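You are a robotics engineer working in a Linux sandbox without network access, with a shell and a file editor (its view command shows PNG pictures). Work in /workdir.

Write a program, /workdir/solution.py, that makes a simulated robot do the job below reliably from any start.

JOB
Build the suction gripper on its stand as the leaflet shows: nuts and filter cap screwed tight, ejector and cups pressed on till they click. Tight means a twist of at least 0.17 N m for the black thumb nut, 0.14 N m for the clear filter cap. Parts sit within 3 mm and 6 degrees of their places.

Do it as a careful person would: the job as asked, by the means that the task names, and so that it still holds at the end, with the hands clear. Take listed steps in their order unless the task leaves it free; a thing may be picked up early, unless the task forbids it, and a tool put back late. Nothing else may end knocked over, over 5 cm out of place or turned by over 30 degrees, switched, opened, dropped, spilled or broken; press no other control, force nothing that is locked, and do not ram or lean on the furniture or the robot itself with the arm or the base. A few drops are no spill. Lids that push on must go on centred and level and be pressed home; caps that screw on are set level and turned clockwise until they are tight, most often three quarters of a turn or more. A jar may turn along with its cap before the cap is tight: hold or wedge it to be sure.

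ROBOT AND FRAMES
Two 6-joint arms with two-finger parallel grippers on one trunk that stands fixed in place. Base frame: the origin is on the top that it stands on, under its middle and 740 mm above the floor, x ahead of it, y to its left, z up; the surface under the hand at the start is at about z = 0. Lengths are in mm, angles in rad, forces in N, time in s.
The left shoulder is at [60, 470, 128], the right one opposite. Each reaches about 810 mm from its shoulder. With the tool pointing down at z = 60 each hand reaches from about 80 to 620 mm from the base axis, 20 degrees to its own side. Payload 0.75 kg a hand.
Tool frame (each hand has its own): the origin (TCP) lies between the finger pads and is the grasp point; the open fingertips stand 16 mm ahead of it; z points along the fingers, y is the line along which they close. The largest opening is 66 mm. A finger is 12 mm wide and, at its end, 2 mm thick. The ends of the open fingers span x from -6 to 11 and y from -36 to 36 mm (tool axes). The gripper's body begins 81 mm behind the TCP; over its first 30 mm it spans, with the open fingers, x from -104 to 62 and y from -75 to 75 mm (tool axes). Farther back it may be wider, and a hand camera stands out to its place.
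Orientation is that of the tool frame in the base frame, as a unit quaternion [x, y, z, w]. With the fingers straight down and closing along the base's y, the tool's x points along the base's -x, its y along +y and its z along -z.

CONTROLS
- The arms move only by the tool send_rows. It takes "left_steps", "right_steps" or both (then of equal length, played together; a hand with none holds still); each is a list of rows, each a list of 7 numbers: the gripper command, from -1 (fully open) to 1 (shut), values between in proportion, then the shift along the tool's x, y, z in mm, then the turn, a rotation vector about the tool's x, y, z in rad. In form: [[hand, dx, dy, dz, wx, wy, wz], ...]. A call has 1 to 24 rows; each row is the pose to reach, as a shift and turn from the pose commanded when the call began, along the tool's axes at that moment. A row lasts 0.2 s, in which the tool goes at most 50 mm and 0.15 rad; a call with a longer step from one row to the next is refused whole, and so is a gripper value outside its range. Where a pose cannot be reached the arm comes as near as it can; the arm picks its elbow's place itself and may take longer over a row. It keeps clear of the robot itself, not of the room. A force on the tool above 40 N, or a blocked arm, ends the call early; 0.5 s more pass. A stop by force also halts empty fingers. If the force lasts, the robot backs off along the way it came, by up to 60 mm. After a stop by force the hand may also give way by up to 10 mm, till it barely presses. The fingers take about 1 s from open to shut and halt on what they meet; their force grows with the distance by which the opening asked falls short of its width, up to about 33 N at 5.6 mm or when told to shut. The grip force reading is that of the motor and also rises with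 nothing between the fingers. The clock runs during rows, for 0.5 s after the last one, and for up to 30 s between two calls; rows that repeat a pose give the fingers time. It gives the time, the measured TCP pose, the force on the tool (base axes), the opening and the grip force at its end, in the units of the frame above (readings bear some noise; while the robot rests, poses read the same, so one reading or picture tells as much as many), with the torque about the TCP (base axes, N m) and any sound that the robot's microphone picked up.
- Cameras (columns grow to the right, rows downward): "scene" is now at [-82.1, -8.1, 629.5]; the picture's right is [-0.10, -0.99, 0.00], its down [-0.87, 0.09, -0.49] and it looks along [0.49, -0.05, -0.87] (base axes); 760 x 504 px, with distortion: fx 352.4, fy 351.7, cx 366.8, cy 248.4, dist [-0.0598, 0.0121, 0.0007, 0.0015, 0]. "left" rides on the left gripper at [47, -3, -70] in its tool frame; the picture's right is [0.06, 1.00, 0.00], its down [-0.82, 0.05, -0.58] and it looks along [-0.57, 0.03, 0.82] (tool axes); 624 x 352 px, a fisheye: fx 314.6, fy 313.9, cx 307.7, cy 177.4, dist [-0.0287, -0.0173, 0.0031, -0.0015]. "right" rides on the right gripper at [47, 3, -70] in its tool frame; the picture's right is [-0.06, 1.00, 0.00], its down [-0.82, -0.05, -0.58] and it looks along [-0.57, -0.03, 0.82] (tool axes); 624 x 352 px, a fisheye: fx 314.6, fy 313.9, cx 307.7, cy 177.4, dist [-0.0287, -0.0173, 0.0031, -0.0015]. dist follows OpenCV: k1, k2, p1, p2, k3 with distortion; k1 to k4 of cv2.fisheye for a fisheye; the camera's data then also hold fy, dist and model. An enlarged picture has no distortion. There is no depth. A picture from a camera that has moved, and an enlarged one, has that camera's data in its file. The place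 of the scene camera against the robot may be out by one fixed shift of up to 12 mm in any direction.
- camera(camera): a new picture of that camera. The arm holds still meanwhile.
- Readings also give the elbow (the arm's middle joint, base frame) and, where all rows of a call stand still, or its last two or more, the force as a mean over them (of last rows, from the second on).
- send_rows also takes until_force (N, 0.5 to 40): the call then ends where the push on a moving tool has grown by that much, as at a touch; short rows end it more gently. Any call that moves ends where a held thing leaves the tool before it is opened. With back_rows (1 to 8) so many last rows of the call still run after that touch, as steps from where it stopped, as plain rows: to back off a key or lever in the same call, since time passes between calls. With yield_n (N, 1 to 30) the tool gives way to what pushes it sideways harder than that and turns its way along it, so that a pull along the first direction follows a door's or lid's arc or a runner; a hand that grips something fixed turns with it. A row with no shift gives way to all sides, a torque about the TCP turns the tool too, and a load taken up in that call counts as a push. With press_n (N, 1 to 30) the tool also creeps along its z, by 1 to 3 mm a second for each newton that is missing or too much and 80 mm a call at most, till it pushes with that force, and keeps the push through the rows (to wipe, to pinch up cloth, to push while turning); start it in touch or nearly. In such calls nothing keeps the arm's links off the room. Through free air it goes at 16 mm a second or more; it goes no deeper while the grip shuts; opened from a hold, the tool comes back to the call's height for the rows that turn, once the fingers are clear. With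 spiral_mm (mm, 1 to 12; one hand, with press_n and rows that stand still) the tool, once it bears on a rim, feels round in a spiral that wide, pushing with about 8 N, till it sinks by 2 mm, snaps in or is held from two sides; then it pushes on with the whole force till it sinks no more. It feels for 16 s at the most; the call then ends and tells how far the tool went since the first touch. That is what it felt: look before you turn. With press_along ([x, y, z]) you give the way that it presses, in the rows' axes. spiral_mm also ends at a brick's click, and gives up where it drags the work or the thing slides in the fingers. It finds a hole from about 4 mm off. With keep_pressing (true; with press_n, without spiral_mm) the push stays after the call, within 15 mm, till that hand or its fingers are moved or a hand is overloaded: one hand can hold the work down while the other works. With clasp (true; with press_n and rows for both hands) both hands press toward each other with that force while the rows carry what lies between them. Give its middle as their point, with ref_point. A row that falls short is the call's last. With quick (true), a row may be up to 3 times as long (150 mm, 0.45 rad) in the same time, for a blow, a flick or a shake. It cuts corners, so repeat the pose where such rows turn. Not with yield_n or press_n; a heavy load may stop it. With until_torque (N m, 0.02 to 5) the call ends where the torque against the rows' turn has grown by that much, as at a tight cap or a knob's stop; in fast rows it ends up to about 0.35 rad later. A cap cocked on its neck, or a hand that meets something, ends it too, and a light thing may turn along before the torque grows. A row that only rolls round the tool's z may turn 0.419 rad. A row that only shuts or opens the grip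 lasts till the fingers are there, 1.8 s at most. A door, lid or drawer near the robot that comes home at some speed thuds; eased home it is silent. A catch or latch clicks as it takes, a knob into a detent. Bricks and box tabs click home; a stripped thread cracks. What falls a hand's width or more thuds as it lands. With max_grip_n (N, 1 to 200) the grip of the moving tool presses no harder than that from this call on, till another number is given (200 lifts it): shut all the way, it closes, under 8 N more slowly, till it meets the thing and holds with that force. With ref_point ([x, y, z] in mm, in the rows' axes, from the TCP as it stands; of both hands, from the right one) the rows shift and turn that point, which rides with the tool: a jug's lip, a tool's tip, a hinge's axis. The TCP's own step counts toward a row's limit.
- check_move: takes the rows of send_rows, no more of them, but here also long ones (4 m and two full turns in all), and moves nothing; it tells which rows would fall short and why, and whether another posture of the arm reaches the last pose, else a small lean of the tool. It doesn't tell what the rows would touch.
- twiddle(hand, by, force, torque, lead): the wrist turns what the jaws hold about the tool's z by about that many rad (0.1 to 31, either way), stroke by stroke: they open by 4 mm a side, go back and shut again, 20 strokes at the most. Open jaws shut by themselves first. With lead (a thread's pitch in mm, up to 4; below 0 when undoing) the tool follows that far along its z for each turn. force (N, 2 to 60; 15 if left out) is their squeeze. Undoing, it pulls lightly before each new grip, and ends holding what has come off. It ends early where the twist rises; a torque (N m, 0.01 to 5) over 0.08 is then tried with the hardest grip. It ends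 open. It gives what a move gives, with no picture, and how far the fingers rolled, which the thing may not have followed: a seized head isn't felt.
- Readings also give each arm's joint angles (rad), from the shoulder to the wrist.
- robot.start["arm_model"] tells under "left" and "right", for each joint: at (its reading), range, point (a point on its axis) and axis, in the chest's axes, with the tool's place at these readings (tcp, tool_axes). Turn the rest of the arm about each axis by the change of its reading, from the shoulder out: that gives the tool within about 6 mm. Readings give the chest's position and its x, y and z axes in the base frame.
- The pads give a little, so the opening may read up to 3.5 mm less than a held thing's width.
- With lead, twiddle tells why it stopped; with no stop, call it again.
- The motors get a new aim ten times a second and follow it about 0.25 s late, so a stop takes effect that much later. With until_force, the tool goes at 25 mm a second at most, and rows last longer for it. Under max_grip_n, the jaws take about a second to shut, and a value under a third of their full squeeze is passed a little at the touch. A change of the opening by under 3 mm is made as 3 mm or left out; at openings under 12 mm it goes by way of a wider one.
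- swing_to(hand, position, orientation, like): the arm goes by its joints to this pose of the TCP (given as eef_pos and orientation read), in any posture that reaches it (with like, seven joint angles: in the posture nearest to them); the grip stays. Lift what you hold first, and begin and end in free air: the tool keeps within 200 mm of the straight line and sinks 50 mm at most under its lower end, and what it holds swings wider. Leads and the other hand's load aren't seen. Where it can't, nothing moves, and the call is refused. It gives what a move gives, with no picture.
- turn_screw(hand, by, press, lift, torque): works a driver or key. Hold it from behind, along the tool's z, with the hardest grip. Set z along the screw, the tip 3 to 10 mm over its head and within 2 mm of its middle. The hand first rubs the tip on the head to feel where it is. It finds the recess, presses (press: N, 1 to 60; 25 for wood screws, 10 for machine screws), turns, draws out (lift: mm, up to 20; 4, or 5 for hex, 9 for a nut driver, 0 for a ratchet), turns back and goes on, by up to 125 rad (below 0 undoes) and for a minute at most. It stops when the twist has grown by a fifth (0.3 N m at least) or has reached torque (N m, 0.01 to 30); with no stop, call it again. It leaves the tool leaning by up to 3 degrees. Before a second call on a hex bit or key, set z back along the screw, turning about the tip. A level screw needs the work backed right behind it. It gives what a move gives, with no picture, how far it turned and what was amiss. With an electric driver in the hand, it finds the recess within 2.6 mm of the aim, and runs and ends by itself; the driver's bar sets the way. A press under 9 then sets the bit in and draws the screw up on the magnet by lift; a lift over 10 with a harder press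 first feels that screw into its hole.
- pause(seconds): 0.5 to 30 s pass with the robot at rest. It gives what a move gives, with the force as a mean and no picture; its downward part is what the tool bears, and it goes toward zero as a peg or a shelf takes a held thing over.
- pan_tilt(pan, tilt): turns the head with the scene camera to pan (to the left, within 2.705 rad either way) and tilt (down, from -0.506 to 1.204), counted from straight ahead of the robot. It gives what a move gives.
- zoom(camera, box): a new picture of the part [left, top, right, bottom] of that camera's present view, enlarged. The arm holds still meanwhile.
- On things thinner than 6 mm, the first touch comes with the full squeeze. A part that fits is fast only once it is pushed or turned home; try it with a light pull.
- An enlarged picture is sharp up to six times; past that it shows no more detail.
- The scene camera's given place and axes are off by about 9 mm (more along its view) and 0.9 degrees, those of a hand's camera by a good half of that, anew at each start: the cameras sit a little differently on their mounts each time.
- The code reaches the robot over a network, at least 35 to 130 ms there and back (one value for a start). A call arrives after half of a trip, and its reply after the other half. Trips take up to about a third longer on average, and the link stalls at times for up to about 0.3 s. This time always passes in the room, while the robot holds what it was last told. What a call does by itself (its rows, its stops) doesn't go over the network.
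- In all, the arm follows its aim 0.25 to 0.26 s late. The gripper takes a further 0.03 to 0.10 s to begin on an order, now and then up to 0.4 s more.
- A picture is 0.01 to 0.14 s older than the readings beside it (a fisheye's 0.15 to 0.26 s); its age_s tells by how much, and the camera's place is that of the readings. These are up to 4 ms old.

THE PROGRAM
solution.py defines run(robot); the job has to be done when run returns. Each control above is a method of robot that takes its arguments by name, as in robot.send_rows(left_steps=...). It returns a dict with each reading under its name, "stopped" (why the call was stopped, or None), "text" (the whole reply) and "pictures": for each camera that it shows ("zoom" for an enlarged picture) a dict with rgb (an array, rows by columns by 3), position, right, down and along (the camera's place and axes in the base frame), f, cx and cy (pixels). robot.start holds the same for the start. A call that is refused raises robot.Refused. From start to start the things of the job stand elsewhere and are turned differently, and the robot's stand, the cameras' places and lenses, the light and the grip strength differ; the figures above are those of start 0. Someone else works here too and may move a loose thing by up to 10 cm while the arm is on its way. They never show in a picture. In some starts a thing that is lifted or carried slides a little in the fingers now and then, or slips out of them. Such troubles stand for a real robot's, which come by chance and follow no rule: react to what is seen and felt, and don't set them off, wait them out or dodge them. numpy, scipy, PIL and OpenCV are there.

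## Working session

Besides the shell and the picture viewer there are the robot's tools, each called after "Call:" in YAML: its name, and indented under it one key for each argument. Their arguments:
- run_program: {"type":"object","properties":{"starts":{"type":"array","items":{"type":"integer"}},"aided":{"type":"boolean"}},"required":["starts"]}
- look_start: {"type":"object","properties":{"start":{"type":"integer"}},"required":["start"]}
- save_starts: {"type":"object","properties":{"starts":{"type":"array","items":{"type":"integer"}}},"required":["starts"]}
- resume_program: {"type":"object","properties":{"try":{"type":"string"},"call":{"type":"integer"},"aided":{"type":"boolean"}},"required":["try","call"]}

Start 0 reads:
time: 0.0
left_eef_pos: [394.2, 468.3, 201.8]
left_orientation: [0.0, 1.0, 0.001, -0.01]
left_wrist_force: [1.1, 0.5, -1.1]
left_torque: [0.0, -0.02, 0.01]
left_grip_width: 66.0
left_grip_force: 0.0
left_joint angles: [0.005, -0.066, 0.0, 1.737, -0.002, 1.491, 0.005]
left_elbow: [100.1, 469.9, 430.9]
right_eef_pos: [281.8, -214.9, 319.3]
right_orientation: [-0.002, 1.0, -0.007, -0.006]
right_wrist_force: [-0.2, -0.3, 0.2]
right_torque: [-0.02, -0.02, -0.01]
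right_grip_width: 66.0
right_grip_force: 0.1
right_joint angles: [0.855, -0.012, 0.0, 1.278, 0.0, 1.895, 0.852]
right_elbow: [96.0, -428.0, 429.1]
chest position: [0.0, 0.1, 128.0]
chest axes: [[1.0, -0.0004, 0.0], [0.0004, 1.0, 0.0], [0.0, 0.0, 1.0]]
head pan, tilt: [-0.103, 1.056]
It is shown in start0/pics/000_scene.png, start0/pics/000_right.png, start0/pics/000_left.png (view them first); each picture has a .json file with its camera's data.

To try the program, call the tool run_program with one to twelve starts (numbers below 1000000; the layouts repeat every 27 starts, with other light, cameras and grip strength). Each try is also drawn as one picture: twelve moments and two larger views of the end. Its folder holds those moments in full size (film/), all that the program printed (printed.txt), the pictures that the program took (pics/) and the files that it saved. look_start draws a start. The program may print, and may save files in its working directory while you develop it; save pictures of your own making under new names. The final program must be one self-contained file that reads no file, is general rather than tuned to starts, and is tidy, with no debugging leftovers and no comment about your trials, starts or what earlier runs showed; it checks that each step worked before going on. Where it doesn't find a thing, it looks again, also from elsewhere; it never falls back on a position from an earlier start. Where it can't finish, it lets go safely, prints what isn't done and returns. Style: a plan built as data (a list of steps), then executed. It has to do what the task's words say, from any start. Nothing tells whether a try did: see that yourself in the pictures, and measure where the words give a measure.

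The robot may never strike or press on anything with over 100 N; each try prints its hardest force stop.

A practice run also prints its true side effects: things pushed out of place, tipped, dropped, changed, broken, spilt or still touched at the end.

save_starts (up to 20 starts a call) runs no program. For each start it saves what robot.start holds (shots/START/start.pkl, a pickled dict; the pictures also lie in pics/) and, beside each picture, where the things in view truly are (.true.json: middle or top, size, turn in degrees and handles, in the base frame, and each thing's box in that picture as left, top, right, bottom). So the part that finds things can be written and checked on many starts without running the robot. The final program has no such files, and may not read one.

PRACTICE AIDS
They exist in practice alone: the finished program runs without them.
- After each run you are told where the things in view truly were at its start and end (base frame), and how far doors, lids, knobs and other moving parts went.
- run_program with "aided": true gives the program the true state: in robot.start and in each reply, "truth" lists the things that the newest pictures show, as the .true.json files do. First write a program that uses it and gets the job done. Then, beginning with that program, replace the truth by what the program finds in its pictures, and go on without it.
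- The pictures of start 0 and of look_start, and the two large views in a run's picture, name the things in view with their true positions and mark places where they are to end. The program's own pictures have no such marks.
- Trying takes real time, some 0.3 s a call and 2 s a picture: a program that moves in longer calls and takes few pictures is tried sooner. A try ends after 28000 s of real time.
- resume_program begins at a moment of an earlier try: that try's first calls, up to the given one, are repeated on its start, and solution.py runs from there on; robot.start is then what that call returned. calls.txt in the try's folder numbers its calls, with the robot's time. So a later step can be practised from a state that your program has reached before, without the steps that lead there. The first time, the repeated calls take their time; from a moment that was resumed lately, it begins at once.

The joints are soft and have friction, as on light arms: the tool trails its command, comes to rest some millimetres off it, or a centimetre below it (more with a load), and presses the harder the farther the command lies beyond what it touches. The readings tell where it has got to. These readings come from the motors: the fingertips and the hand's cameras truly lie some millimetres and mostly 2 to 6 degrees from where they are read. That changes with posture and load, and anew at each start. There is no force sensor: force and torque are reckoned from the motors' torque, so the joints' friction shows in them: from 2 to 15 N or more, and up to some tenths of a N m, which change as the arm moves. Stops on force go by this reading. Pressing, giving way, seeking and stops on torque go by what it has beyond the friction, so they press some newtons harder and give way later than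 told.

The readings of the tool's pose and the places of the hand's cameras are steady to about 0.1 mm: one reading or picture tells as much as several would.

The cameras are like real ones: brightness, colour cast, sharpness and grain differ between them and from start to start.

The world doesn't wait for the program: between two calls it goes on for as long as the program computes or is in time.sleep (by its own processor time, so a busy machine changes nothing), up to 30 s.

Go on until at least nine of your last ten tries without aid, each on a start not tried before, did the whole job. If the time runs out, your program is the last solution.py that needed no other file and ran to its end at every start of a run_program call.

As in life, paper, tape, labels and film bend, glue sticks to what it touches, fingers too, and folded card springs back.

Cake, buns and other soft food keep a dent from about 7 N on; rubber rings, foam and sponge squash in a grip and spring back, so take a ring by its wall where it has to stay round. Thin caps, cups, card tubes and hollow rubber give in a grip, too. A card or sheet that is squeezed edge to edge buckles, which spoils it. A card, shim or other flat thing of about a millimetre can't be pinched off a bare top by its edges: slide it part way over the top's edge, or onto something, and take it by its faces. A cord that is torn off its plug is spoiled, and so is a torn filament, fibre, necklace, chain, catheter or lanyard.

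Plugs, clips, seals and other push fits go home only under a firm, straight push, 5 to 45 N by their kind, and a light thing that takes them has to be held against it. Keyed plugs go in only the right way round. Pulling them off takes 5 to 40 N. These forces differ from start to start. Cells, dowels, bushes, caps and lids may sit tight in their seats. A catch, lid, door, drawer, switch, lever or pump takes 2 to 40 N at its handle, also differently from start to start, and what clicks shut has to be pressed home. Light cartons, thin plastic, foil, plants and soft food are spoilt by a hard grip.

```bash
cd /workdir; ls -laR . | head -50; nproc; free -g; python3 -c "import cv2, numpy, scipy; print(cv2.__version__, numpy.__version__, scipy.__version__)"; python3 --version
```

```text
.:
total 16
drwxr-xr-x  4 agent agent 4096 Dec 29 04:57 .
drwxr-xr-x 22 root  root  4096 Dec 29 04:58 ..
drwxr-xr-x  2 agent agent 4096 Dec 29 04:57 pics
drwxr-xr-x  3 agent agent 4096 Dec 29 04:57 start0

./pics:
total 8
drwxr-xr-x 2 agent agent 4096 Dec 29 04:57 .
drwxr-xr-x 4 agent agent 4096 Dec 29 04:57 ..

./start0:
total 12
drwxr-xr-x 3 agent agent 4096 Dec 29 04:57 .
drwxr-xr-x 4 agent agent 4096 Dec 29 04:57 ..
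drwxr-xr-x 2 agent agent 4096 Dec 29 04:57 pics

./start0/pics:
total 1100
drwxr-xr-x 2 agent agent   4096 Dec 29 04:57 .
drwxr-xr-x 3 agent agent   4096 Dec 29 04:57 ..
-rw-r--r-- 1 agent agent    272 Jan  1  1970 000_left.json
-rw-r--r-- 1 agent agent 247996 Jan  1  1970 000_left.png
-rw-r--r-- 1 agent agent    276 Jan  1  1970 000_right.json
-rw-r--r-- 1 agent agent 312503 Jan  1  1970 000_right.png
-rw-r--r-- 1 agent agent    272 Jan  1  1970 000_scene.json
-rw-r--r-- 1 agent agent 537545 Jan  1  1970 000_scene.png
2
               total        used        free      shared  buff/cache   available
Mem:               3           0           3           0           0           3
Swap:              0           0           0
4.12.0 2.3.5 1.16.1
Python 3.13.15
```

View /workdir/start0/pics/000_scene.png

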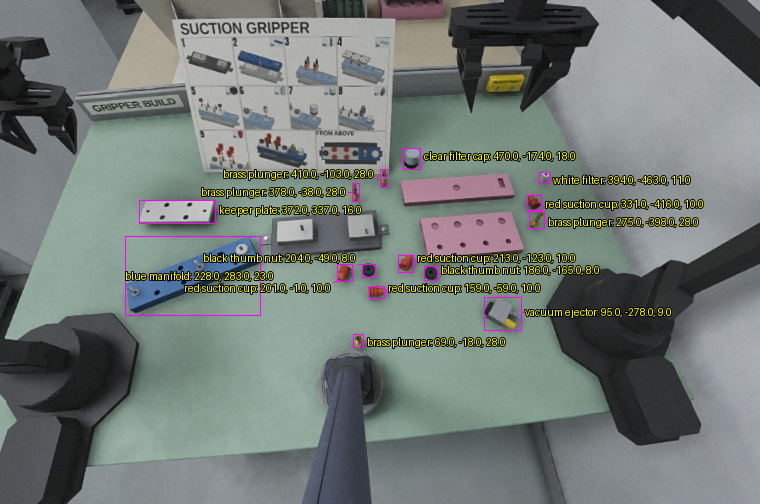

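View /workdir/start0/pics/000_right.png

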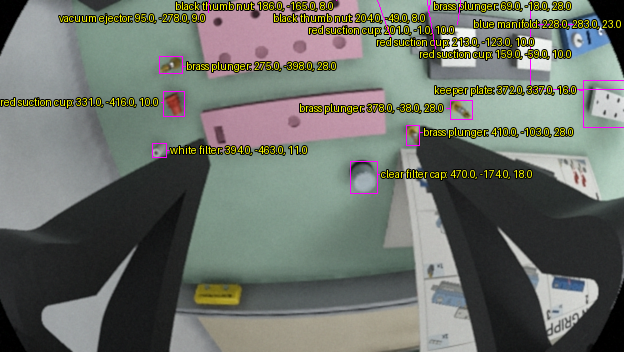

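View /workdir/start0/pics/000_left.png

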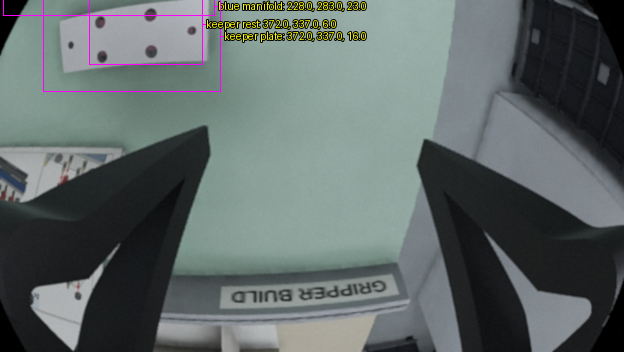

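```bash
cd /workdir; cat start0/pics/*.json; cat > solution.py <<'EOF'
import pickle
def run(robot):
    print({k:(v if k!='pictures' else None) for k,v in robot.start.items()})
    for box in ([170,10,400,180],[175,30,290,110],[280,30,395,110],[180,80,295,135],[280,80,395,135],[190,120,295,175],[290,120,395,175],[255,195,400,265],[120,190,270,320],[320,240,450,310],[390,140,550,260],[470,280,540,340]):
        r=robot.zoom(camera='scene',box=box)
        print(r['text'])
        print({k:v for k,v in r['pictures']['zoom'].items() if k!='rgb'}, r['pictures']['zoom']['rgb'].shape)
EOF
```

```text
{"position": [348.9, 465.2, 273.0], "right": [-0.0579, 0.9983, 0.003], "down": [0.8275, 0.0464, 0.5595], "along": [0.5585, 0.0349, -0.8288], "f": 314.6, "cx": 307.7, "cy": 177.4, "fy": 313.9, "dist": [-0.0287, -0.0173, 0.0031, -0.0015], "model": "fisheye", "age_s": 0.244}{"position": [235.4, -210.8, 389.4], "right": [0.0581, 0.9982, -0.0156], "down": [0.8233, -0.0391, 0.5663], "along": [0.5646, -0.0457, -0.8241], "f": 314.6, "cx": 307.7, "cy": 177.4, "fy": 313.9, "dist": [-0.0287, -0.0173, 0.0031, -0.0015], "model": "fisheye", "age_s": 0.161}{"position": [-82.1, -8.1, 629.5], "right": [-0.1036, -0.9946, 0.0], "down": [-0.8656, 0.0901, -0.4926], "along": [0.4899, -0.051, -0.8703], "f": 352.4, "cx": 366.8, "cy": 248.4, "fy": 351.7, "dist": [-0.0598, 0.0121, 0.0007, 0.0015, 0], "model": "radial", "age_s": 0.019}
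```

Call:
run_program:
  starts: [0]
  aided: true

```text
start 0: the program ran to its end; ended at 1 s after 12 calls; force stops 0; side effects: none; picture: runs/001_start0/film.png
truly, at the start (base frame, mm): blue manifold middle [228.0, 283.0, 23.0], turned -70.0 degrees; keeper plate middle [372.0, 337.0, 16.0], turned -95.0 degrees; white filter middle [394.0, -463.0, 11.0], turned 176.0 degrees; brass plunger middle [378.0, -38.0, 28.0], turned 132.0 degrees; brass plunger middle [69.0, -18.0, 28.0], turned -166.0 degrees; brass plunger middle [410.0, -103.0, 28.0], turned -139.0 degrees; brass plunger middle [275.0, -398.0, 28.0], turned -137.0 degrees; black thumb nut middle [186.0, -165.0, 8.0], turned 23.0 degrees; black thumb nut middle [204.0, -49.0, 8.0], turned 32.0 degrees; clear filter cap middle [470.0, -174.0, 18.0], turned 10.0 degrees; vacuum ejector middle [95.0, -278.0, 9.0], turned -141.0 degrees; red suction cup middle [201.0, -1.0, 10.0], turned 153.0 degrees; red suction cup middle [331.0, -416.0, 10.0], turned 6.0 degrees; red suction cup middle [213.0, -123.0, 10.0], turned -35.0 degrees; red suction cup middle [159.0, -59.0, 10.0], turned -91.0 degrees; keeper rest middle [372.0, 337.0, 6.0], turned -95.0 degrees
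truly, at the end (base frame, mm): blue manifold middle [228.0, 283.0, 23.0], turned -70.0 degrees; keeper plate middle [372.0, 337.0, 16.0], turned -95.0 degrees; white filter middle [394.0, -463.0, 11.0], turned 176.0 degrees; brass plunger middle [378.0, -38.0, 28.0], turned 132.0 degrees; brass plunger middle [69.0, -18.0, 28.0], turned -166.0 degrees; brass plunger middle [410.0, -103.0, 28.0], turned -139.0 degrees; brass plunger middle [275.0, -398.0, 28.0], turned -137.0 degrees; black thumb nut middle [186.0, -165.0, 8.0], turned 23.0 degrees; black thumb nut middle [204.0, -49.0, 8.0], turned 32.0 degrees; clear filter cap middle [470.0, -174.0, 18.0], turned 10.0 degrees; vacuum ejector middle [95.0, -278.0, 9.0], turned -141.0 degrees; red suction cup middle [201.0, -1.0, 10.0], turned 153.0 degrees; red suction cup middle [331.0, -416.0, 10.0], turned 6.0 degrees; red suction cup middle [213.0, -123.0, 10.0], turned -35.0 degrees; red suction cup middle [159.0, -59.0, 10.0], turned -91.0 degrees; keeper rest middle [372.0, 337.0, 6.0], turned -95.0 degrees
'down': array([-0.8656,  0.0897, -0.4926]), 'along': array([ 0.4899, -0.0508, -0.8703]), 'f': 2222.5, 'cx': 1217.8, 'cy': 1164.1, 'age_s': 0.033} (505, 760, 3)
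6.49 times; it has an f, cx and cy of its own
{'position': array([-82.1,  -8.1, 629.5]), 'right': array([-0.1031, -0.9947,  0.    ]), 'down': array([-0.8656,  0.0898, -0.4926]), 'along': array([ 0.4899, -0.0508, -0.8703]), 'f': 2288.5, 'cx': 575.1, 'cy': 1182.2, 'age_s': 0.047} (505, 760, 3)
6.96 times; it has an f, cx and cy of its own
{'position': array([-82.1,  -8.1, 629.5]), 'right': array([-0.1031, -0.9947,  0.    ]), 'down': array([-0.8656,  0.0898, -0.4926]), 'along': array([ 0.4899, -0.0508, -0.8703]), 'f': 2453.1, 'cx': 1262.8, 'cy': 969.3, 'age_s': 0.041} (505, 760, 3)
7.16 times; it has an f, cx and cy of its own
{'position': array([-82.1,  -8.1, 629.5]), 'right': array([-0.1031, -0.9947,  0.    ]), 'down': array([-0.8656,  0.0898, -0.4926]), 'along': array([ 0.4899, -0.0508, -0.8703]), 'f': 2523.2, 'cx': 556.8, 'cy': 982.5, 'age_s': 0.021} (505, 760, 3)
5.20 times; it has an f, cx and cy of its own
{'position': array([-82.1,  -8.1, 629.5]), 'right': array([-0.1031, -0.9947,  0.    ]), 'down': array([-0.8656,  0.0898, -0.4926]), 'along': array([ 0.4899, -0.0508, -0.8703]), 'f': 1833.1, 'cx': 586.8, 'cy': 348.9, 'age_s': 0.024} (505, 760, 3)
3.75 times; it has an f, cx and cy of its own
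{'position': array([-82.1,  -8.1, 629.5]), 'right': array([-0.1032, -0.9947,  0.    ]), 'down': array([-0.8656,  0.0898, -0.4926]), 'along': array([ 0.4899, -0.0508, -0.8703]), 'f': 1321.9, 'cx': 1041.4, 'cy': 227.1, 'age_s': 0.028} (505, 760, 3)
5.82 times; it has an f, cx and cy of its own
{'position': array([-82.1,  -8.1, 629.5]), 'right': array([-0.1032, -0.9947,  0.    ]), 'down': array([-0.8656,  0.0898, -0.4926]), 'along': array([ 0.4899, -0.0508, -0.8703]), 'f': 2052.4, 'cx': 273.6, 'cy': 96.3, 'age_s': 0.032} (505, 760, 3)
4.12 times; it has an f, cx and cy of its own
{'position': array([-82.1,  -8.1, 629.5]), 'right': array([-0.1032, -0.9947,  0.    ]), 'down': array([-0.8656,  0.0898, -0.4926]), 'along': array([ 0.4899, -0.0508, -0.8703]), 'f': 1450.8, 'cx': -52.2, 'cy': 456.3, 'age_s': 0.022} (505, 760, 3)
8.21 times; it has an f, cx and cy of its own
{'position': array([-82.1,  -8.1, 629.5]), 'right': array([-0.1032, -0.9947,  0.    ]), 'down': array([-0.8656,  0.0898, -0.4926]), 'along': array([ 0.4899, -0.0508, -0.8703]), 'f': 2893.1, 'cx': -767.2, 'cy': -260.8, 'age_s': 0.025} (505, 760, 3)
```

Call:
save_starts:
  starts: [0,1,2,3,4,5,6,7,8,9,10,11,12,13]

```text
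shots/0: start.pkl, pics/000_scene.true.json, pics/000_right.true.json, pics/000_left.true.json
shots/1: start.pkl, pics/000_scene.true.json, pics/000_right.true.json, pics/000_left.true.json
shots/2: start.pkl, pics/000_scene.true.json, pics/000_right.true.json, pics/000_left.true.json
shots/3: start.pkl, pics/000_scene.true.json, pics/000_right.true.json, pics/000_left.true.json
shots/4: start.pkl, pics/000_scene.true.json, pics/000_right.true.json, pics/000_left.true.json
shots/5: start.pkl, pics/000_scene.true.json, pics/000_right.true.json, pics/000_left.true.json
shots/6: start.pkl, pics/000_scene.true.json, pics/000_right.true.json, pics/000_left.true.json
shots/7: start.pkl, pics/000_scene.true.json, pics/000_right.true.json, pics/000_left.true.json
shots/8: start.pkl, pics/000_scene.true.json, pics/000_right.true.json, pics/000_left.true.json
shots/9: start.pkl, pics/000_scene.true.json, pics/000_right.true.json, pics/000_left.true.json
shots/10: start.pkl, pics/000_scene.true.json, pics/000_right.true.json, pics/000_left.true.json
shots/11: start.pkl, pics/000_scene.true.json, pics/000_right.true.json, pics/000_left.true.json
shots/12: start.pkl, pics/000_scene.true.json, pics/000_right.true.json, pics/000_left.true.json
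shots/13: start.pkl, pics/000_scene.true.json, pics/000_right.true.json, pics/000_left.true.json
```

```bash
cd /workdir; ls -R runs/001_start0 | head -70; head -c 9000 runs/001_start0/printed.txt; echo; cat shots/0/pics/000_scene.true.json
```

```text
runs/001_start0:
calls.txt
film
film.png
pics
printed.txt
solution.py

runs/001_start0/film:
00_0s.png
01_0s.png
02_0s.png
03_0s.png
04_0s.png
05_0s.png
06_1s.png
07_1s.png
08_1s.png
09_1s.png
10_1s.png
11_1s.png

runs/001_start0/pics:
000_left.json
000_left.png
000_right.json
000_right.png
000_scene.json
000_scene.png
001_zoom.json
001_zoom.png
002_zoom.json
002_zoom.png
003_zoom.json
003_zoom.png
004_zoom.json
004_zoom.png
005_zoom.json
005_zoom.png
006_zoom.json
006_zoom.png
007_zoom.json
007_zoom.png
008_zoom.json
008_zoom.png
009_zoom.json
009_zoom.png
010_zoom.json
010_zoom.png
011_zoom.json
011_zoom.png
012_zoom.json
012_zoom.png
{'stopped': None, 'text': 'time: 0.0\nleft_eef_pos: [394.2, 468.3, 201.8]\nleft_orientation: [0.0, 1.0, 0.001, -0.01]\nleft_wrist_force: [1.1, 0.5, -1.1]\nleft_torque: [0.0, -0.02, 0.01]\nleft_grip_width: 66.0\nleft_grip_force: 0.0\nleft_joint angles: [0.005, -0.066, 0.0, 1.737, -0.002, 1.491, 0.005]\nleft_elbow: [100.1, 469.9, 430.9]\nright_eef_pos: [281.8, -214.9, 319.3]\nright_orientation: [-0.002, 1.0, -0.007, -0.006]\nright_wrist_force: [-0.2, -0.3, 0.2]\nright_torque: [-0.02, -0.02, -0.01]\nright_grip_width: 66.0\nright_grip_force: 0.1\nright_joint angles: [0.855, -0.012, 0.0, 1.278, 0.0, 1.895, 0.852]\nright_elbow: [96.0, -428.0, 429.1]\nchest position: [0.0, 0.1, 128.0]\nchest axes: [[1.0, -0.0004, 0.0], [0.0004, 1.0, 0.0], [0.0, 0.0, 1.0]]\nhead pan, tilt: [-0.103, 1.056]', 'time': 0.0, 'left_eef_pos': [394.2, 468.3, 201.8], 'left_orientation': [0.0, 1.0, 0.001, -0.01], 'left_wrist_force':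 [1.1, 0.5, -1.1], 'left_torque': [0.0, -0.02, 0.01], 'left_grip_width': 66.0, 'left_grip_force': 0.0, 'left_joint angles': [0.005, -0.066, 0.0, 1.737, -0.002, 1.491, 0.005], 'left_elbow': [100.1, 469.9, 430.9], 'right_eef_pos': [281.8, -214.9, 319.3], 'right_orientation': [-0.002, 1.0, -0.007, -0.006], 'right_wrist_force': [-0.2, -0.3, 0.2], 'right_torque': [-0.02, -0.02, -0.01], 'right_grip_width': 66.0, 'right_grip_force': 0.1, 'right_joint angles': [0.855, -0.012, 0.0, 1.278, 0.0, 1.895, 0.852], 'right_elbow': [96.0, -428.0, 429.1], 'chest position': [0.0, 0.1, 128.0], 'chest axes': [[1.0, -0.0004, 0.0], [0.0004, 1.0, 0.0], [0.0, 0.0, 1.0]], 'head pan, tilt': [-0.103, 1.056], 'truth': [{'name': 'blue manifold', 'centre': [228.0, 283.0, 23.0], 'size': [242.0, 56.0, 46.0], 'yaw': -70.0, 'tilt': 0, 'foot_top_z': [0.0, 46.0]}, {'name': 'keeper plate', 'centre': [372.0, 337.0, 16.0], 'size': [148.0, 52.0, 8.0], 'yaw': -95.0, 'tilt': 0, 'foot_top_z': [12.0, 20.0]}, {'name': 'white filter', 'centre': [394.0, -463.0, 11.0], 'size': [14.0, 14.0, 22.0], 'yaw': 176.0, 'tilt': 0, 'foot_top_z': [0.0, 22.0]}, {'name': 'brass plunger', 'centre': [378.0, -38.0, 28.0], 'size': [16.0, 16.0, 55.0], 'yaw': 132.0, 'tilt': 0, 'foot_top_z': [0.0, 55.0]}, {'name': 'brass plunger', 'centre': [69.0, -18.0, 28.0], 'size': [16.0, 16.0, 55.0], 'yaw': -166.0, 'tilt': 0, 'foot_top_z': [0.0, 55.0]}, {'name': 'brass plunger', 'centre': [410.0, -103.0, 28.0], 'size': [16.0, 16.0, 55.0], 'yaw': -139.0, 'tilt': 0, 'foot_top_z': [0.0, 55.0]}, {'name': 'brass plunger', 'centre': [275.0, -398.0, 28.0], 'size': [16.0, 16.0, 55.0], 'yaw': -137.0, 'tilt': 0, 'foot_top_z': [0.0, 55.0]}, {'name': 'black thumb nut', 'centre': [186.0, -165.0, 8.0], 'size': [24.0, 24.0, 15.0], 'yaw': 23.0, 'tilt': 0, 'foot_top_z':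 [0.0, 15.0]}, {'name': 'black thumb nut', 'centre': [204.0, -49.0, 8.0], 'size': [24.0, 24.0, 15.0], 'yaw': 32.0, 'tilt': 0, 'foot_top_z': [0.0, 15.0]}, {'name': 'clear filter cap', 'centre': [470.0, -174.0, 18.0], 'size': [33.0, 33.0, 36.0], 'yaw': 10.0, 'tilt': 0, 'foot_top_z': [0.0, 36.0]}, {'name': 'vacuum ejector', 'centre': [95.0, -278.0, 9.0], 'size': [18.0, 40.0, 56.0], 'yaw': -141.0, 'tilt': 90, 'foot_top_z': [0.0, 18.0]}, {'name': 'red suction cup', 'centre': [201.0, -1.0, 10.0], 'size': [22.0, 22.0, 27.0], 'yaw': 153.0, 'tilt': 88, 'foot_top_z': [-1.0, 22.0]}, {'name': 'red suction cup', 'centre': [331.0, -416.0, 10.0], 'size': [22.0, 22.0, 27.0], 'yaw': 6.0, 'tilt': 88, 'foot_top_z': [-1.0, 22.0]}, {'name': 'red suction cup', 'centre': [213.0, -123.0, 10.0], 'size': [22.0, 22.0, 27.0], 'yaw': -35.0, 'tilt': 88, 'foot_top_z': [-1.0, 22.0]}, {'name': 'red suction cup', 'centre': [159.0, -59.0, 10.0], 'size': [22.0, 22.0, 27.0], 'yaw': -91.0, 'tilt': 88, 'foot_top_z': [-1.0, 22.0]}, {'name': 'keeper rest', 'centre': [372.0, 337.0, 6.0], 'size': [120.0, 34.0, 12.0], 'yaw': -95.0, 'tilt': 0, 'foot_top_z': [0.0, 12.0]}], 'pictures': None, 'arm_model': {'left': {'at': [0.00576, -0.06667, 0.0, 1.73695, -0.00244, 1.49121, 0.00489], 'range': [[-3.05433, 3.05433], [-1.81514, 1.22173], [0.0, 0.0], [0.03491, 3.10669], [-3.05433, 3.05433], [-1.8326, 2.19911], [-3.05433, 3.05433]], 'point': [[60.0, 470.0, -48.0], [60.0, 470.0, 0.0], [60.0, 470.0, 0.0], [99.4, 469.8, 303.3], [298.4, 468.6, 283.5], [398.0, 468.0, 273.5], [395.9, 468.3, 168.8]], 'axis': [[0.0, 0.0, -1.0], [0.0058, 1.0, 0.0], [0.0, 0.0, 0.0], [0.0058, 1.0, 0.0], [-0.995, 0.0058, 0.0993], [0.0061, 1.0, 0.0025], [0.0199, -0.0026, 0.9998]], 'slides': [False, False, False, False, False, False, False], 'tcp': [394.1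, 468.6, 73.8], 'tool_axes': [[-0.9998, 0.0003, 0.0191], [0.0003, 1.0, 0.0026], [-0.0191, 0.0026, -0.9998]]}, 'right': {'at': [0.85504, -0.01222, 0.0, 1.27706, 0.00017, 1.8956, 0.85102], 'range': [[-3.05433, 3.05433], [-1.81514, 1.22173], [0.0, 0.0], [0.03491, 3.10669], [-3.05433, 3.05433], [-1.8326, 2.19911], [-3.05433, 3.05433]], 'point': [[60.0, -470.0, -48.0], [60.0, -470.0, 0.0], [60.0, -470.0, 0.0], [96.7, -427.8, 300.7], [221.8, -283.9, 361.0], [284.4, -212.0, 391.1], [283.1, -213.5, 286.4]], 'axis': [[0.0, 0.0, 1.0], [-0.7546, 0.6562, 0.0], [0.0, 0.0, 0.0], [-0.7546, 0.6562, 0.0], [0.6257, 0.7196, 0.3011], [-0.7546, 0.6562, 0.0001], [-0.0125, -0.0143, -0.9998]], 'slides': [False, False, False, False, False, False, False], 'tcp': [282.0, -214.8, 191.4], 'tool_axes': [[-0.9999, -0.0032, 0.0118], [-0.0034, 0.9999, -0.0142], [-0.0117, -0.0143, -0.9998]]}}}
2.78 times; it has an f, cx and cy of its own
{'position': array([-82.1,  -8.1, 629.5]), 'right': array([-0.1032, -0.9947,  0.    ]), 'down': array([-0.8656,  0.0898, -0.4926]), 'along': array([ 0.4899, -0.0508, -0.8703]), 'f': 979.5, 'cx': 619.8, 'cy': 695.6, 'age_s': 0.046} (505, 760, 3)
5.75 times; it has an f, cx and cy of its own
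{'position': array([-82.1,  -8.1, 629.5]), 'right': array([-0.1031, -0.9947,  0.    ]), 'down': array([-0.8656,  0.0898, -0.4926]), 'along': array([ 0.4899, -0.0508, -0.8703]), 'f': 2027.8, 'cx': 1180.3, 'cy': 1313.4, 'age_s': 0.05} (505, 760, 3)
5.94 times; it has an f, cx and cy of its own
{'position': array([-82.1,  -8.1, 629.5]), 'right': array([-0.1031, -0.9947,  0.    ]), 'down': array([-0.8656,  0.0898, -0.4926]), 'along': array([ 0.4899, -0.0508, -0.8703]), 'f': 2093.8, 'cx': 560.6, 'cy': 1337.0, 'age_s': 0.04} (505, 760, 3)
6.31 times; it has an f, cx and cy of its own
{'position': array([-82.1,  -8.1, 629.5]), 'right': array([-0.1031, -0.9947,  0.    ]), 'down': array([-0.8656,  0.0897, -0.4926]), 'along': array([ 0.4899, -0.0508, -0.8703]), 'f': 2222.5, 'cx': 1217.8, 'cy': 1164.1, 'age_s': 0.033} (505, 760, 3)
6.49 times; it has an f, cx and cy of its own
{'position': array([-82.1,  -8.1, 629.5]), 'right': array([-0.1031, -0.9947,  0.    ]), 'down': array([-0.8656,  0.0898, -0.4926]), 'along': array([ 0.4899, -0.0508, -0.8703]), 'f': 2288.5, 'cx': 575.1, 'cy': 1182.2, 'age_s': 0.047} (505, 760, 3)
6.96 times; it has an f, cx and cy of its own
{'position': array([-82.1,  -8.1, 629.5]), 'right': array([-0.1031, -0.9947,  0.    ]), 'down': array([-0.8656,  0.0898, -0.4926]), 'along': array([ 0.4899, -0.0508, -0.8703]), 'f': 2453.1, 'cx': 1262.8, 'cy': 969.3, 'age_s': 0.041} (505, 760, 3)
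7.16 times; it has an f, cx and cy of its own
{'position': array([-82.1,  -8.1, 629.5]), 'right': array([-0.1031, -0.9947,  0.    ]), 'down': array([-0.8656,  0.0898, -0.4926]), 'along': array([ 0.4899, -0.0508, -0.8703]), 'f': 2523.2, 'cx': 556.8, 'cy': 982.5, 'age_s': 0.021} (505, 760, 3)
5.20 times; it has an f, cx and cy of its own
{'position': array([-82.1,  -8.1, 629.5]), 'right': array([-0.1031, -0.9947,  0.    ]), 'down': array([-0.8656,  0.0898, -0.4926]), 'along': array([ 0.4899, -0.0508, -0.8703]), 'f': 1833.1, 'cx': 586.8, 'cy': 348.9, 'age_s': 0.024} (505, 760, 3)
3.75 times; it has an f, cx and cy of its own
{'position': array([-82.1,  -8.1, 629.5]), 'right': array([-0.1032, -0.9947,  0.    ]), 'down': array([-0.8656,  0.0898, -0.4926]), 'along': array([ 0.4899, -0.0508, -0.8703]), 'f': 1321.9, 'cx': 1041.4, 'cy': 227.1, 'age_s': 0.028} (505, 760, 3)
5.82 times; it has an f, cx and cy of its own
{'position': array([-82.1,  -8.1, 629.5]), 'right': array([-0.1032, -0.9947,  0.    ]), 'down': array([-0.8656,  0.0898, -0.4926]), 'along': array([ 0.4899, -0.0508, -0.8703]), 'f': 2052.4, 'cx': 273.6, 'cy': 96.3, 'age_s': 0.032} (505, 760, 3)
4.12 times; it has an f, cx and cy of its own
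{'position': array([-82.1,  -8.1, 629.5]), 'right': array([-0.1032, -0.9947,  0.    ]), 'down': array([-0.8656,  0.0898, -0.4926]), 'along': array([ 0.4899, -0.0508, -0.8703]), 'f': 1450.8, 'cx': -52.2, 'cy': 456.3, 'age_s': 0.022} (505, 760, 3)
8.21 times; it has an f, cx and cy of its own
{'position': array([-82.1,  -8.1, 629.5]), 'right': array([-0.1032, -0.9947,  0.    ]), 'down': array([-0.8656,  0.0898, -0.4926]), 'along': array([ 0.4899, -0.0508, -0.8703]), 'f': 2893.1, 'cx': -767.2, 'cy': -260.8, 'age_s': 0.025} (505, 760, 3)

{"time_s": 0.0, "things": [{"name": "blue manifold", "centre": [228.0, 283.0, 23.0], "size": [242.0, 56.0, 46.0], "yaw": -70.0, "tilt": 0, "foot_top_z": [0.0, 46.0], "box": [125, 236, 260, 315]}, {"name": "keeper plate", "centre": [372.0, 337.0, 16.0], "size": [148.0, 52.0, 8.0], "yaw": -95.0, "tilt": 0, "foot_top_z": [12.0, 20.0], "box": [139, 200, 215, 223]}, {"name": "white filter", "centre": [394.0, -463.0, 11.0], "size": [14.0, 14.0, 22.0], "yaw": 176.0, "tilt": 0, "foot_top_z": [0.0, 22.0], "box": [539, 172, 549, 183]}, {"name": "brass plunger", "centre": [378.0, -38.0, 28.0], "size": [16.0, 16.0, 55.0], "yaw": 132.0, "tilt": 0, "foot_top_z": [0.0, 55.0], "box": [352, 183, 359, 201]}, {"name": "brass plunger", "centre": [69.0, -18.0, 28.0], "size": [16.0, 16.0, 55.0], "yaw": -166.0, "tilt": 0, "foot_top_z": [0.0, 55.0], "box": [353, 334, 363, 347]}, {"name": "brass plunger", "centre": [410.0, -103.0, 28.0], "size": [16.0, 16.0, 55.0], "yaw": -139.0, "tilt": 0, "foot_top_z": [0.0, 55.0], "box": [380, 169, 387, 187]}, {"name": "brass plunger", "centre": [275.0, -398.0, 28.0], "size": [16.0, 16.0, 55.0], "yaw": -137.0, "tilt": 0, "foot_top_z": [0.0, 55.0], "box": [529, 211, 544, 228]}, {"name": "black thumb nut", "centre": [186.0, -165.0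, 8.0], "size": [24.0, 24.0, 15.0], "yaw": 23.0, "tilt": 0, "foot_top_z": [0.0, 15.0], "box": [424, 266, 437, 280]}, {"name": "black thumb nut", "centre": [204.0, -49.0, 8.0], "size": [24.0, 24.0, 15.0], "yaw": 32.0, "tilt": 0, "foot_top_z": [0.0, 15.0], "box": [362, 264, 375, 277]}, {"name": "clear filter cap", "centre": [470.0, -174.0, 18.0], "size": [33.0, 33.0, 36.0], "yaw": 10.0, "tilt": 0, "foot_top_z": [0.0, 36.0], "box": [403, 148, 420, 169]}, {"name": "vacuum ejector", "centre": [95.0, -278.0, 9.0], "size": [18.0, 40.0, 56.0], "yaw": -141.0, "tilt": 90, "foot_top_z": [0.0, 18.0], "box": [484, 297, 521, 330]}, {"name": "red suction cup", "centre": [201.0, -1.0, 10.0], "size": [22.0, 22.0, 27.0], "yaw": 153.0, "tilt": 88, "foot_top_z": [-1.0, 22.0], "box": [337, 264, 352, 281]}, {"name": "red suction cup", "centre": [331.0, -416.0, 10.0], "size": [22.0, 22.0, 27.0], "yaw": 6.0, "tilt": 88, "foot_top_z": [-1.0, 22.0], "box": [527, 195, 541, 210]}, {"name": "red suction cup", "centre": [213.0, -123.0, 10.0], "size": [22.0, 22.0, 27.0], "yaw": -35.0, "tilt": 88, "foot_top_z": [-1.0, 22.0], "box": [398, 255, 413, 272]}, {"name": "red suction cup", "centre": [159.0, -59.0, 10.0], "size": [22.0, 22.0, 27.0], "yaw": -91.0, "tilt": 88, "foot_top_z": [-1.0, 22.0], "box": [369, 286, 384, 298]}, {"name": "keeper rest", "centre": [372.0, 337.0, 6.0], "size": [120.0, 34.0, 12.0], "yaw": -95.0, "tilt": 0, "foot_top_z": [0.0, 12.0]}]}
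```

View /workdir/runs/001_start0/pics/001_zoom.png

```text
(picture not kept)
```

View /workdir/runs/001_start0/pics/002_zoom.png

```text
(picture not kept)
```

View /workdir/runs/001_start0/pics/003_zoom.png

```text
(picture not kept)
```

View /workdir/runs/001_start0/pics/004_zoom.png

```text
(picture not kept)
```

View /workdir/runs/001_start0/pics/005_zoom.png

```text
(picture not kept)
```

View /workdir/runs/001_start0/pics/006_zoom.png

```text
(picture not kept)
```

View /workdir/runs/001_start0/pics/007_zoom.png

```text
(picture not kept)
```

View /workdir/runs/001_start0/pics/008_zoom.png

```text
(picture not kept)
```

View /workdir/runs/001_start0/pics/009_zoom.png

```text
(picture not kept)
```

View /workdir/runs/001_start0/pics/010_zoom.png

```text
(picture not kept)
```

View /workdir/runs/001_start0/pics/011_zoom.png

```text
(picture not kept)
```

View /workdir/runs/001_start0/pics/012_zoom.png

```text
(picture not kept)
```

View /workdir/runs/001_start0/film.png

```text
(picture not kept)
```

```bash
cd /workdir; python3 - <<'EOF'
import json,glob,pickle
from PIL import Image
for s in range(14):
    t=json.load(open(f'shots/{s}/pics/000_scene.true.json'))
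    st=pickle.load(open(f'shots/{s}/start.pkl','rb'))
    print('--',s, st['left_eef_pos'], st['right_eef_pos'], st['head pan, tilt'], st['pictures']['scene']['position'])
    for th in t['things']:
        print('   ',th['name'][:18].ljust(18),th['centre'],th['size'],th['yaw'],th['tilt'])
    if s>=3: break
ims=[Image.open(f'shots/{s}/pics/000_scene.png') for s in range(1,13)]
for k in range(2):
    M=Image.new('RGB',(760*2,504*3))
    for i,im in enumerate(ims[6*k:6*k+6]): M.paste(im,(760*(i%2),504*(i//2)))
    M.save(f'/tmp/m{k}.png')
EOF
```

```text
-- 0 [394.2, 468.3, 201.8] [281.8, -214.9, 319.3] [-0.103, 1.056] [-82.1  -8.1 629.5]
    blue manifold      [228.0, 283.0, 23.0] [242.0, 56.0, 46.0] -70.0 0
    keeper plate       [372.0, 337.0, 16.0] [148.0, 52.0, 8.0] -95.0 0
    white filter       [394.0, -463.0, 11.0] [14.0, 14.0, 22.0] 176.0 0
    brass plunger      [378.0, -38.0, 28.0] [16.0, 16.0, 55.0] 132.0 0
    brass plunger      [69.0, -18.0, 28.0] [16.0, 16.0, 55.0] -166.0 0
    brass plunger      [410.0, -103.0, 28.0] [16.0, 16.0, 55.0] -139.0 0
    brass plunger      [275.0, -398.0, 28.0] [16.0, 16.0, 55.0] -137.0 0
    black thumb nut    [186.0, -165.0, 8.0] [24.0, 24.0, 15.0] 23.0 0
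    black thumb nut    [204.0, -49.0, 8.0] [24.0, 24.0, 15.0] 32.0 0
    clear filter cap   [470.0, -174.0, 18.0] [33.0, 33.0, 36.0] 10.0 0
    vacuum ejector     [95.0, -278.0, 9.0] [18.0, 40.0, 56.0] -141.0 90
    red suction cup    [201.0, -1.0, 10.0] [22.0, 22.0, 27.0] 153.0 88
    red suction cup    [331.0, -416.0, 10.0] [22.0, 22.0, 27.0] 6.0 88
    red suction cup    [213.0, -123.0, 10.0] [22.0, 22.0, 27.0] -35.0 88
    red suction cup    [159.0, -59.0, 10.0] [22.0, 22.0, 27.0] -91.0 88
    keeper rest        [372.0, 337.0, 6.0] [120.0, 34.0, 12.0] -95.0 0
-- 1 [349.7, 40.9, 222.2] [402.2, -295.7, 224.5] [-0.082, 0.932] [-71.7  -7.3 639.8]
    blue manifold      [196.0, 223.0, 23.0] [242.0, 56.0, 46.0] 52.0 0
    keeper plate       [351.0, 290.0, 16.0] [148.0, 52.0, 8.0] -76.0 0
    white filter       [443.0, -279.0, 11.0] [14.0, 14.0, 22.0] -1.0 0
    brass plunger      [203.0, 49.0, 28.0] [16.0, 16.0, 55.0] -46.0 0
    brass plunger      [144.0, -261.0, 28.0] [16.0, 16.0, 55.0] -65.0 0
    brass plunger      [240.0, -388.0, 28.0] [16.0, 16.0, 55.0] -113.0 0
    brass plunger      [387.0, -455.0, 28.0] [16.0, 16.0, 55.0] -2.0 0
    black thumb nut    [445.0, -363.0, 8.0] [24.0, 24.0, 15.0] -141.0 0
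    black thumb nut    [318.0, 7.0, 20.0] [24.0, 24.0, 15.0] -126.0 0
    clear filter cap   [362.0, -191.0, 32.0] [33.0, 33.0, 36.0] 13.0 0
    vacuum ejector     [525.0, -130.0, 9.0] [18.0, 40.0, 56.0] 56.0 90
    red suction cup    [298.0, -137.0, 10.0] [22.0, 22.0, 27.0] 141.0 88
    red suction cup    [202.0, -162.0, 10.0] [22.0, 22.0, 27.0] 41.0 88
    red suction cup    [252.0, -111.0, 10.0] [22.0, 22.0, 27.0] -159.0 88
    red suction cup    [158.0, -310.0, 10.0] [22.0, 22.0, 27.0] 22.0 88
    fittings holder    [380.0, -260.0, 7.0] [240.0, 60.0, 14.0] -90.0 0
-- 2 [342.3, 84.2, 222.4] [326.8, -260.4, 265.3] [-0.115, 1.047] [-81.5  -9.1 630.1]
    blue manifold      [206.0, 237.0, 23.0] [242.0, 56.0, 46.0] -123.0 0
    keeper plate       [361.0, 252.0, 16.0] [148.0, 52.0, 8.0] -92.0 0
    white filter       [331.0, -327.0, 11.0] [14.0, 14.0, 22.0] -151.0 0
    brass plunger      [527.0, -184.0, 28.0] [16.0, 16.0, 55.0] 82.0 0
    brass plunger      [489.0, -262.0, 28.0] [16.0, 16.0, 55.0] -53.0 0
    brass plunger      [123.0, -64.0, 28.0] [16.0, 16.0, 55.0] 3.0 0
    brass plunger      [217.0, -125.0, 28.0] [16.0, 16.0, 55.0] 92.0 0
    black thumb nut    [211.0, -70.0, 8.0] [24.0, 24.0, 15.0] -161.0 0
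    black thumb nut    [442.0, -314.0, 8.0] [24.0, 24.0, 15.0] -13.0 0
    clear filter cap   [376.0, -187.0, 32.0] [33.0, 33.0, 36.0] -92.0 0
    vacuum ejector     [243.0, -410.0, 9.0] [18.0, 40.0, 56.0] 43.0 90
    red suction cup    [176.0, -201.0, 10.0] [22.0, 22.0, 27.0] 85.0 88
    red suction cup    [385.0, -65.0, 10.0] [22.0, 22.0, 27.0] 62.0 88
    red suction cup    [181.0, -16.0, 10.0] [22.0, 22.0, 27.0] -35.0 88
    red suction cup    [280.0, 38.0, 22.0] [22.0, 22.0, 27.0] 172.0 88
    leaflet            [515.0, 166.0, 133.0] [420.0, 193.0, 265.0] -89.0 0
-- 3 [287.6, 7.6, 221.9] [341.7, -356.5, 306.9] [0.105, 1.004] [-77.6   8.8 633.6]
    blue manifold      [75.0, 235.0, 23.0] [242.0, 56.0, 46.0] -104.0 0
    keeper plate       [227.0, 306.0, 16.0] [148.0, 52.0, 8.0] -127.0 0
    white filter       [330.0, -162.0, 11.0] [14.0, 14.0, 22.0] 82.0 0
    brass plunger      [95.0, -42.0, 28.0] [16.0, 16.0, 55.0] -163.0 0
    brass plunger      [395.0, -219.0, 28.0] [16.0, 16.0, 55.0] -71.0 0
    brass plunger      [46.0, -66.0, 28.0] [16.0, 16.0, 55.0] 167.0 0
    brass plunger      [297.0, -463.0, 28.0] [16.0, 16.0, 55.0] -155.0 0
    black thumb nut    [272.0, -187.0, 8.0] [24.0, 24.0, 15.0] -147.0 0
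    black thumb nut    [382.0, -459.0, 8.0] [24.0, 24.0, 15.0] 170.0 0
    clear filter cap   [348.0, -21.0, 18.0] [33.0, 33.0, 36.0] 131.0 0
    vacuum ejector     [84.0, -302.0, 9.0] [18.0, 40.0, 56.0] -20.0 90
    red suction cup    [130.0, -138.0, 10.0] [22.0, 22.0, 27.0] 104.0 88
    red suction cup    [286.0, -355.0, 10.0] [22.0, 22.0, 27.0] -11.0 88
    red suction cup    [187.0, -176.0, 10.0] [22.0, 22.0, 27.0] 40.0 88
    red suction cup    [333.0, -417.0, 24.0] [22.0, 22.0, 27.0] 24.0 88
    leaflet            [520.0, 101.0, 133.0] [420.0, 193.0, 265.0] -88.0 0
```

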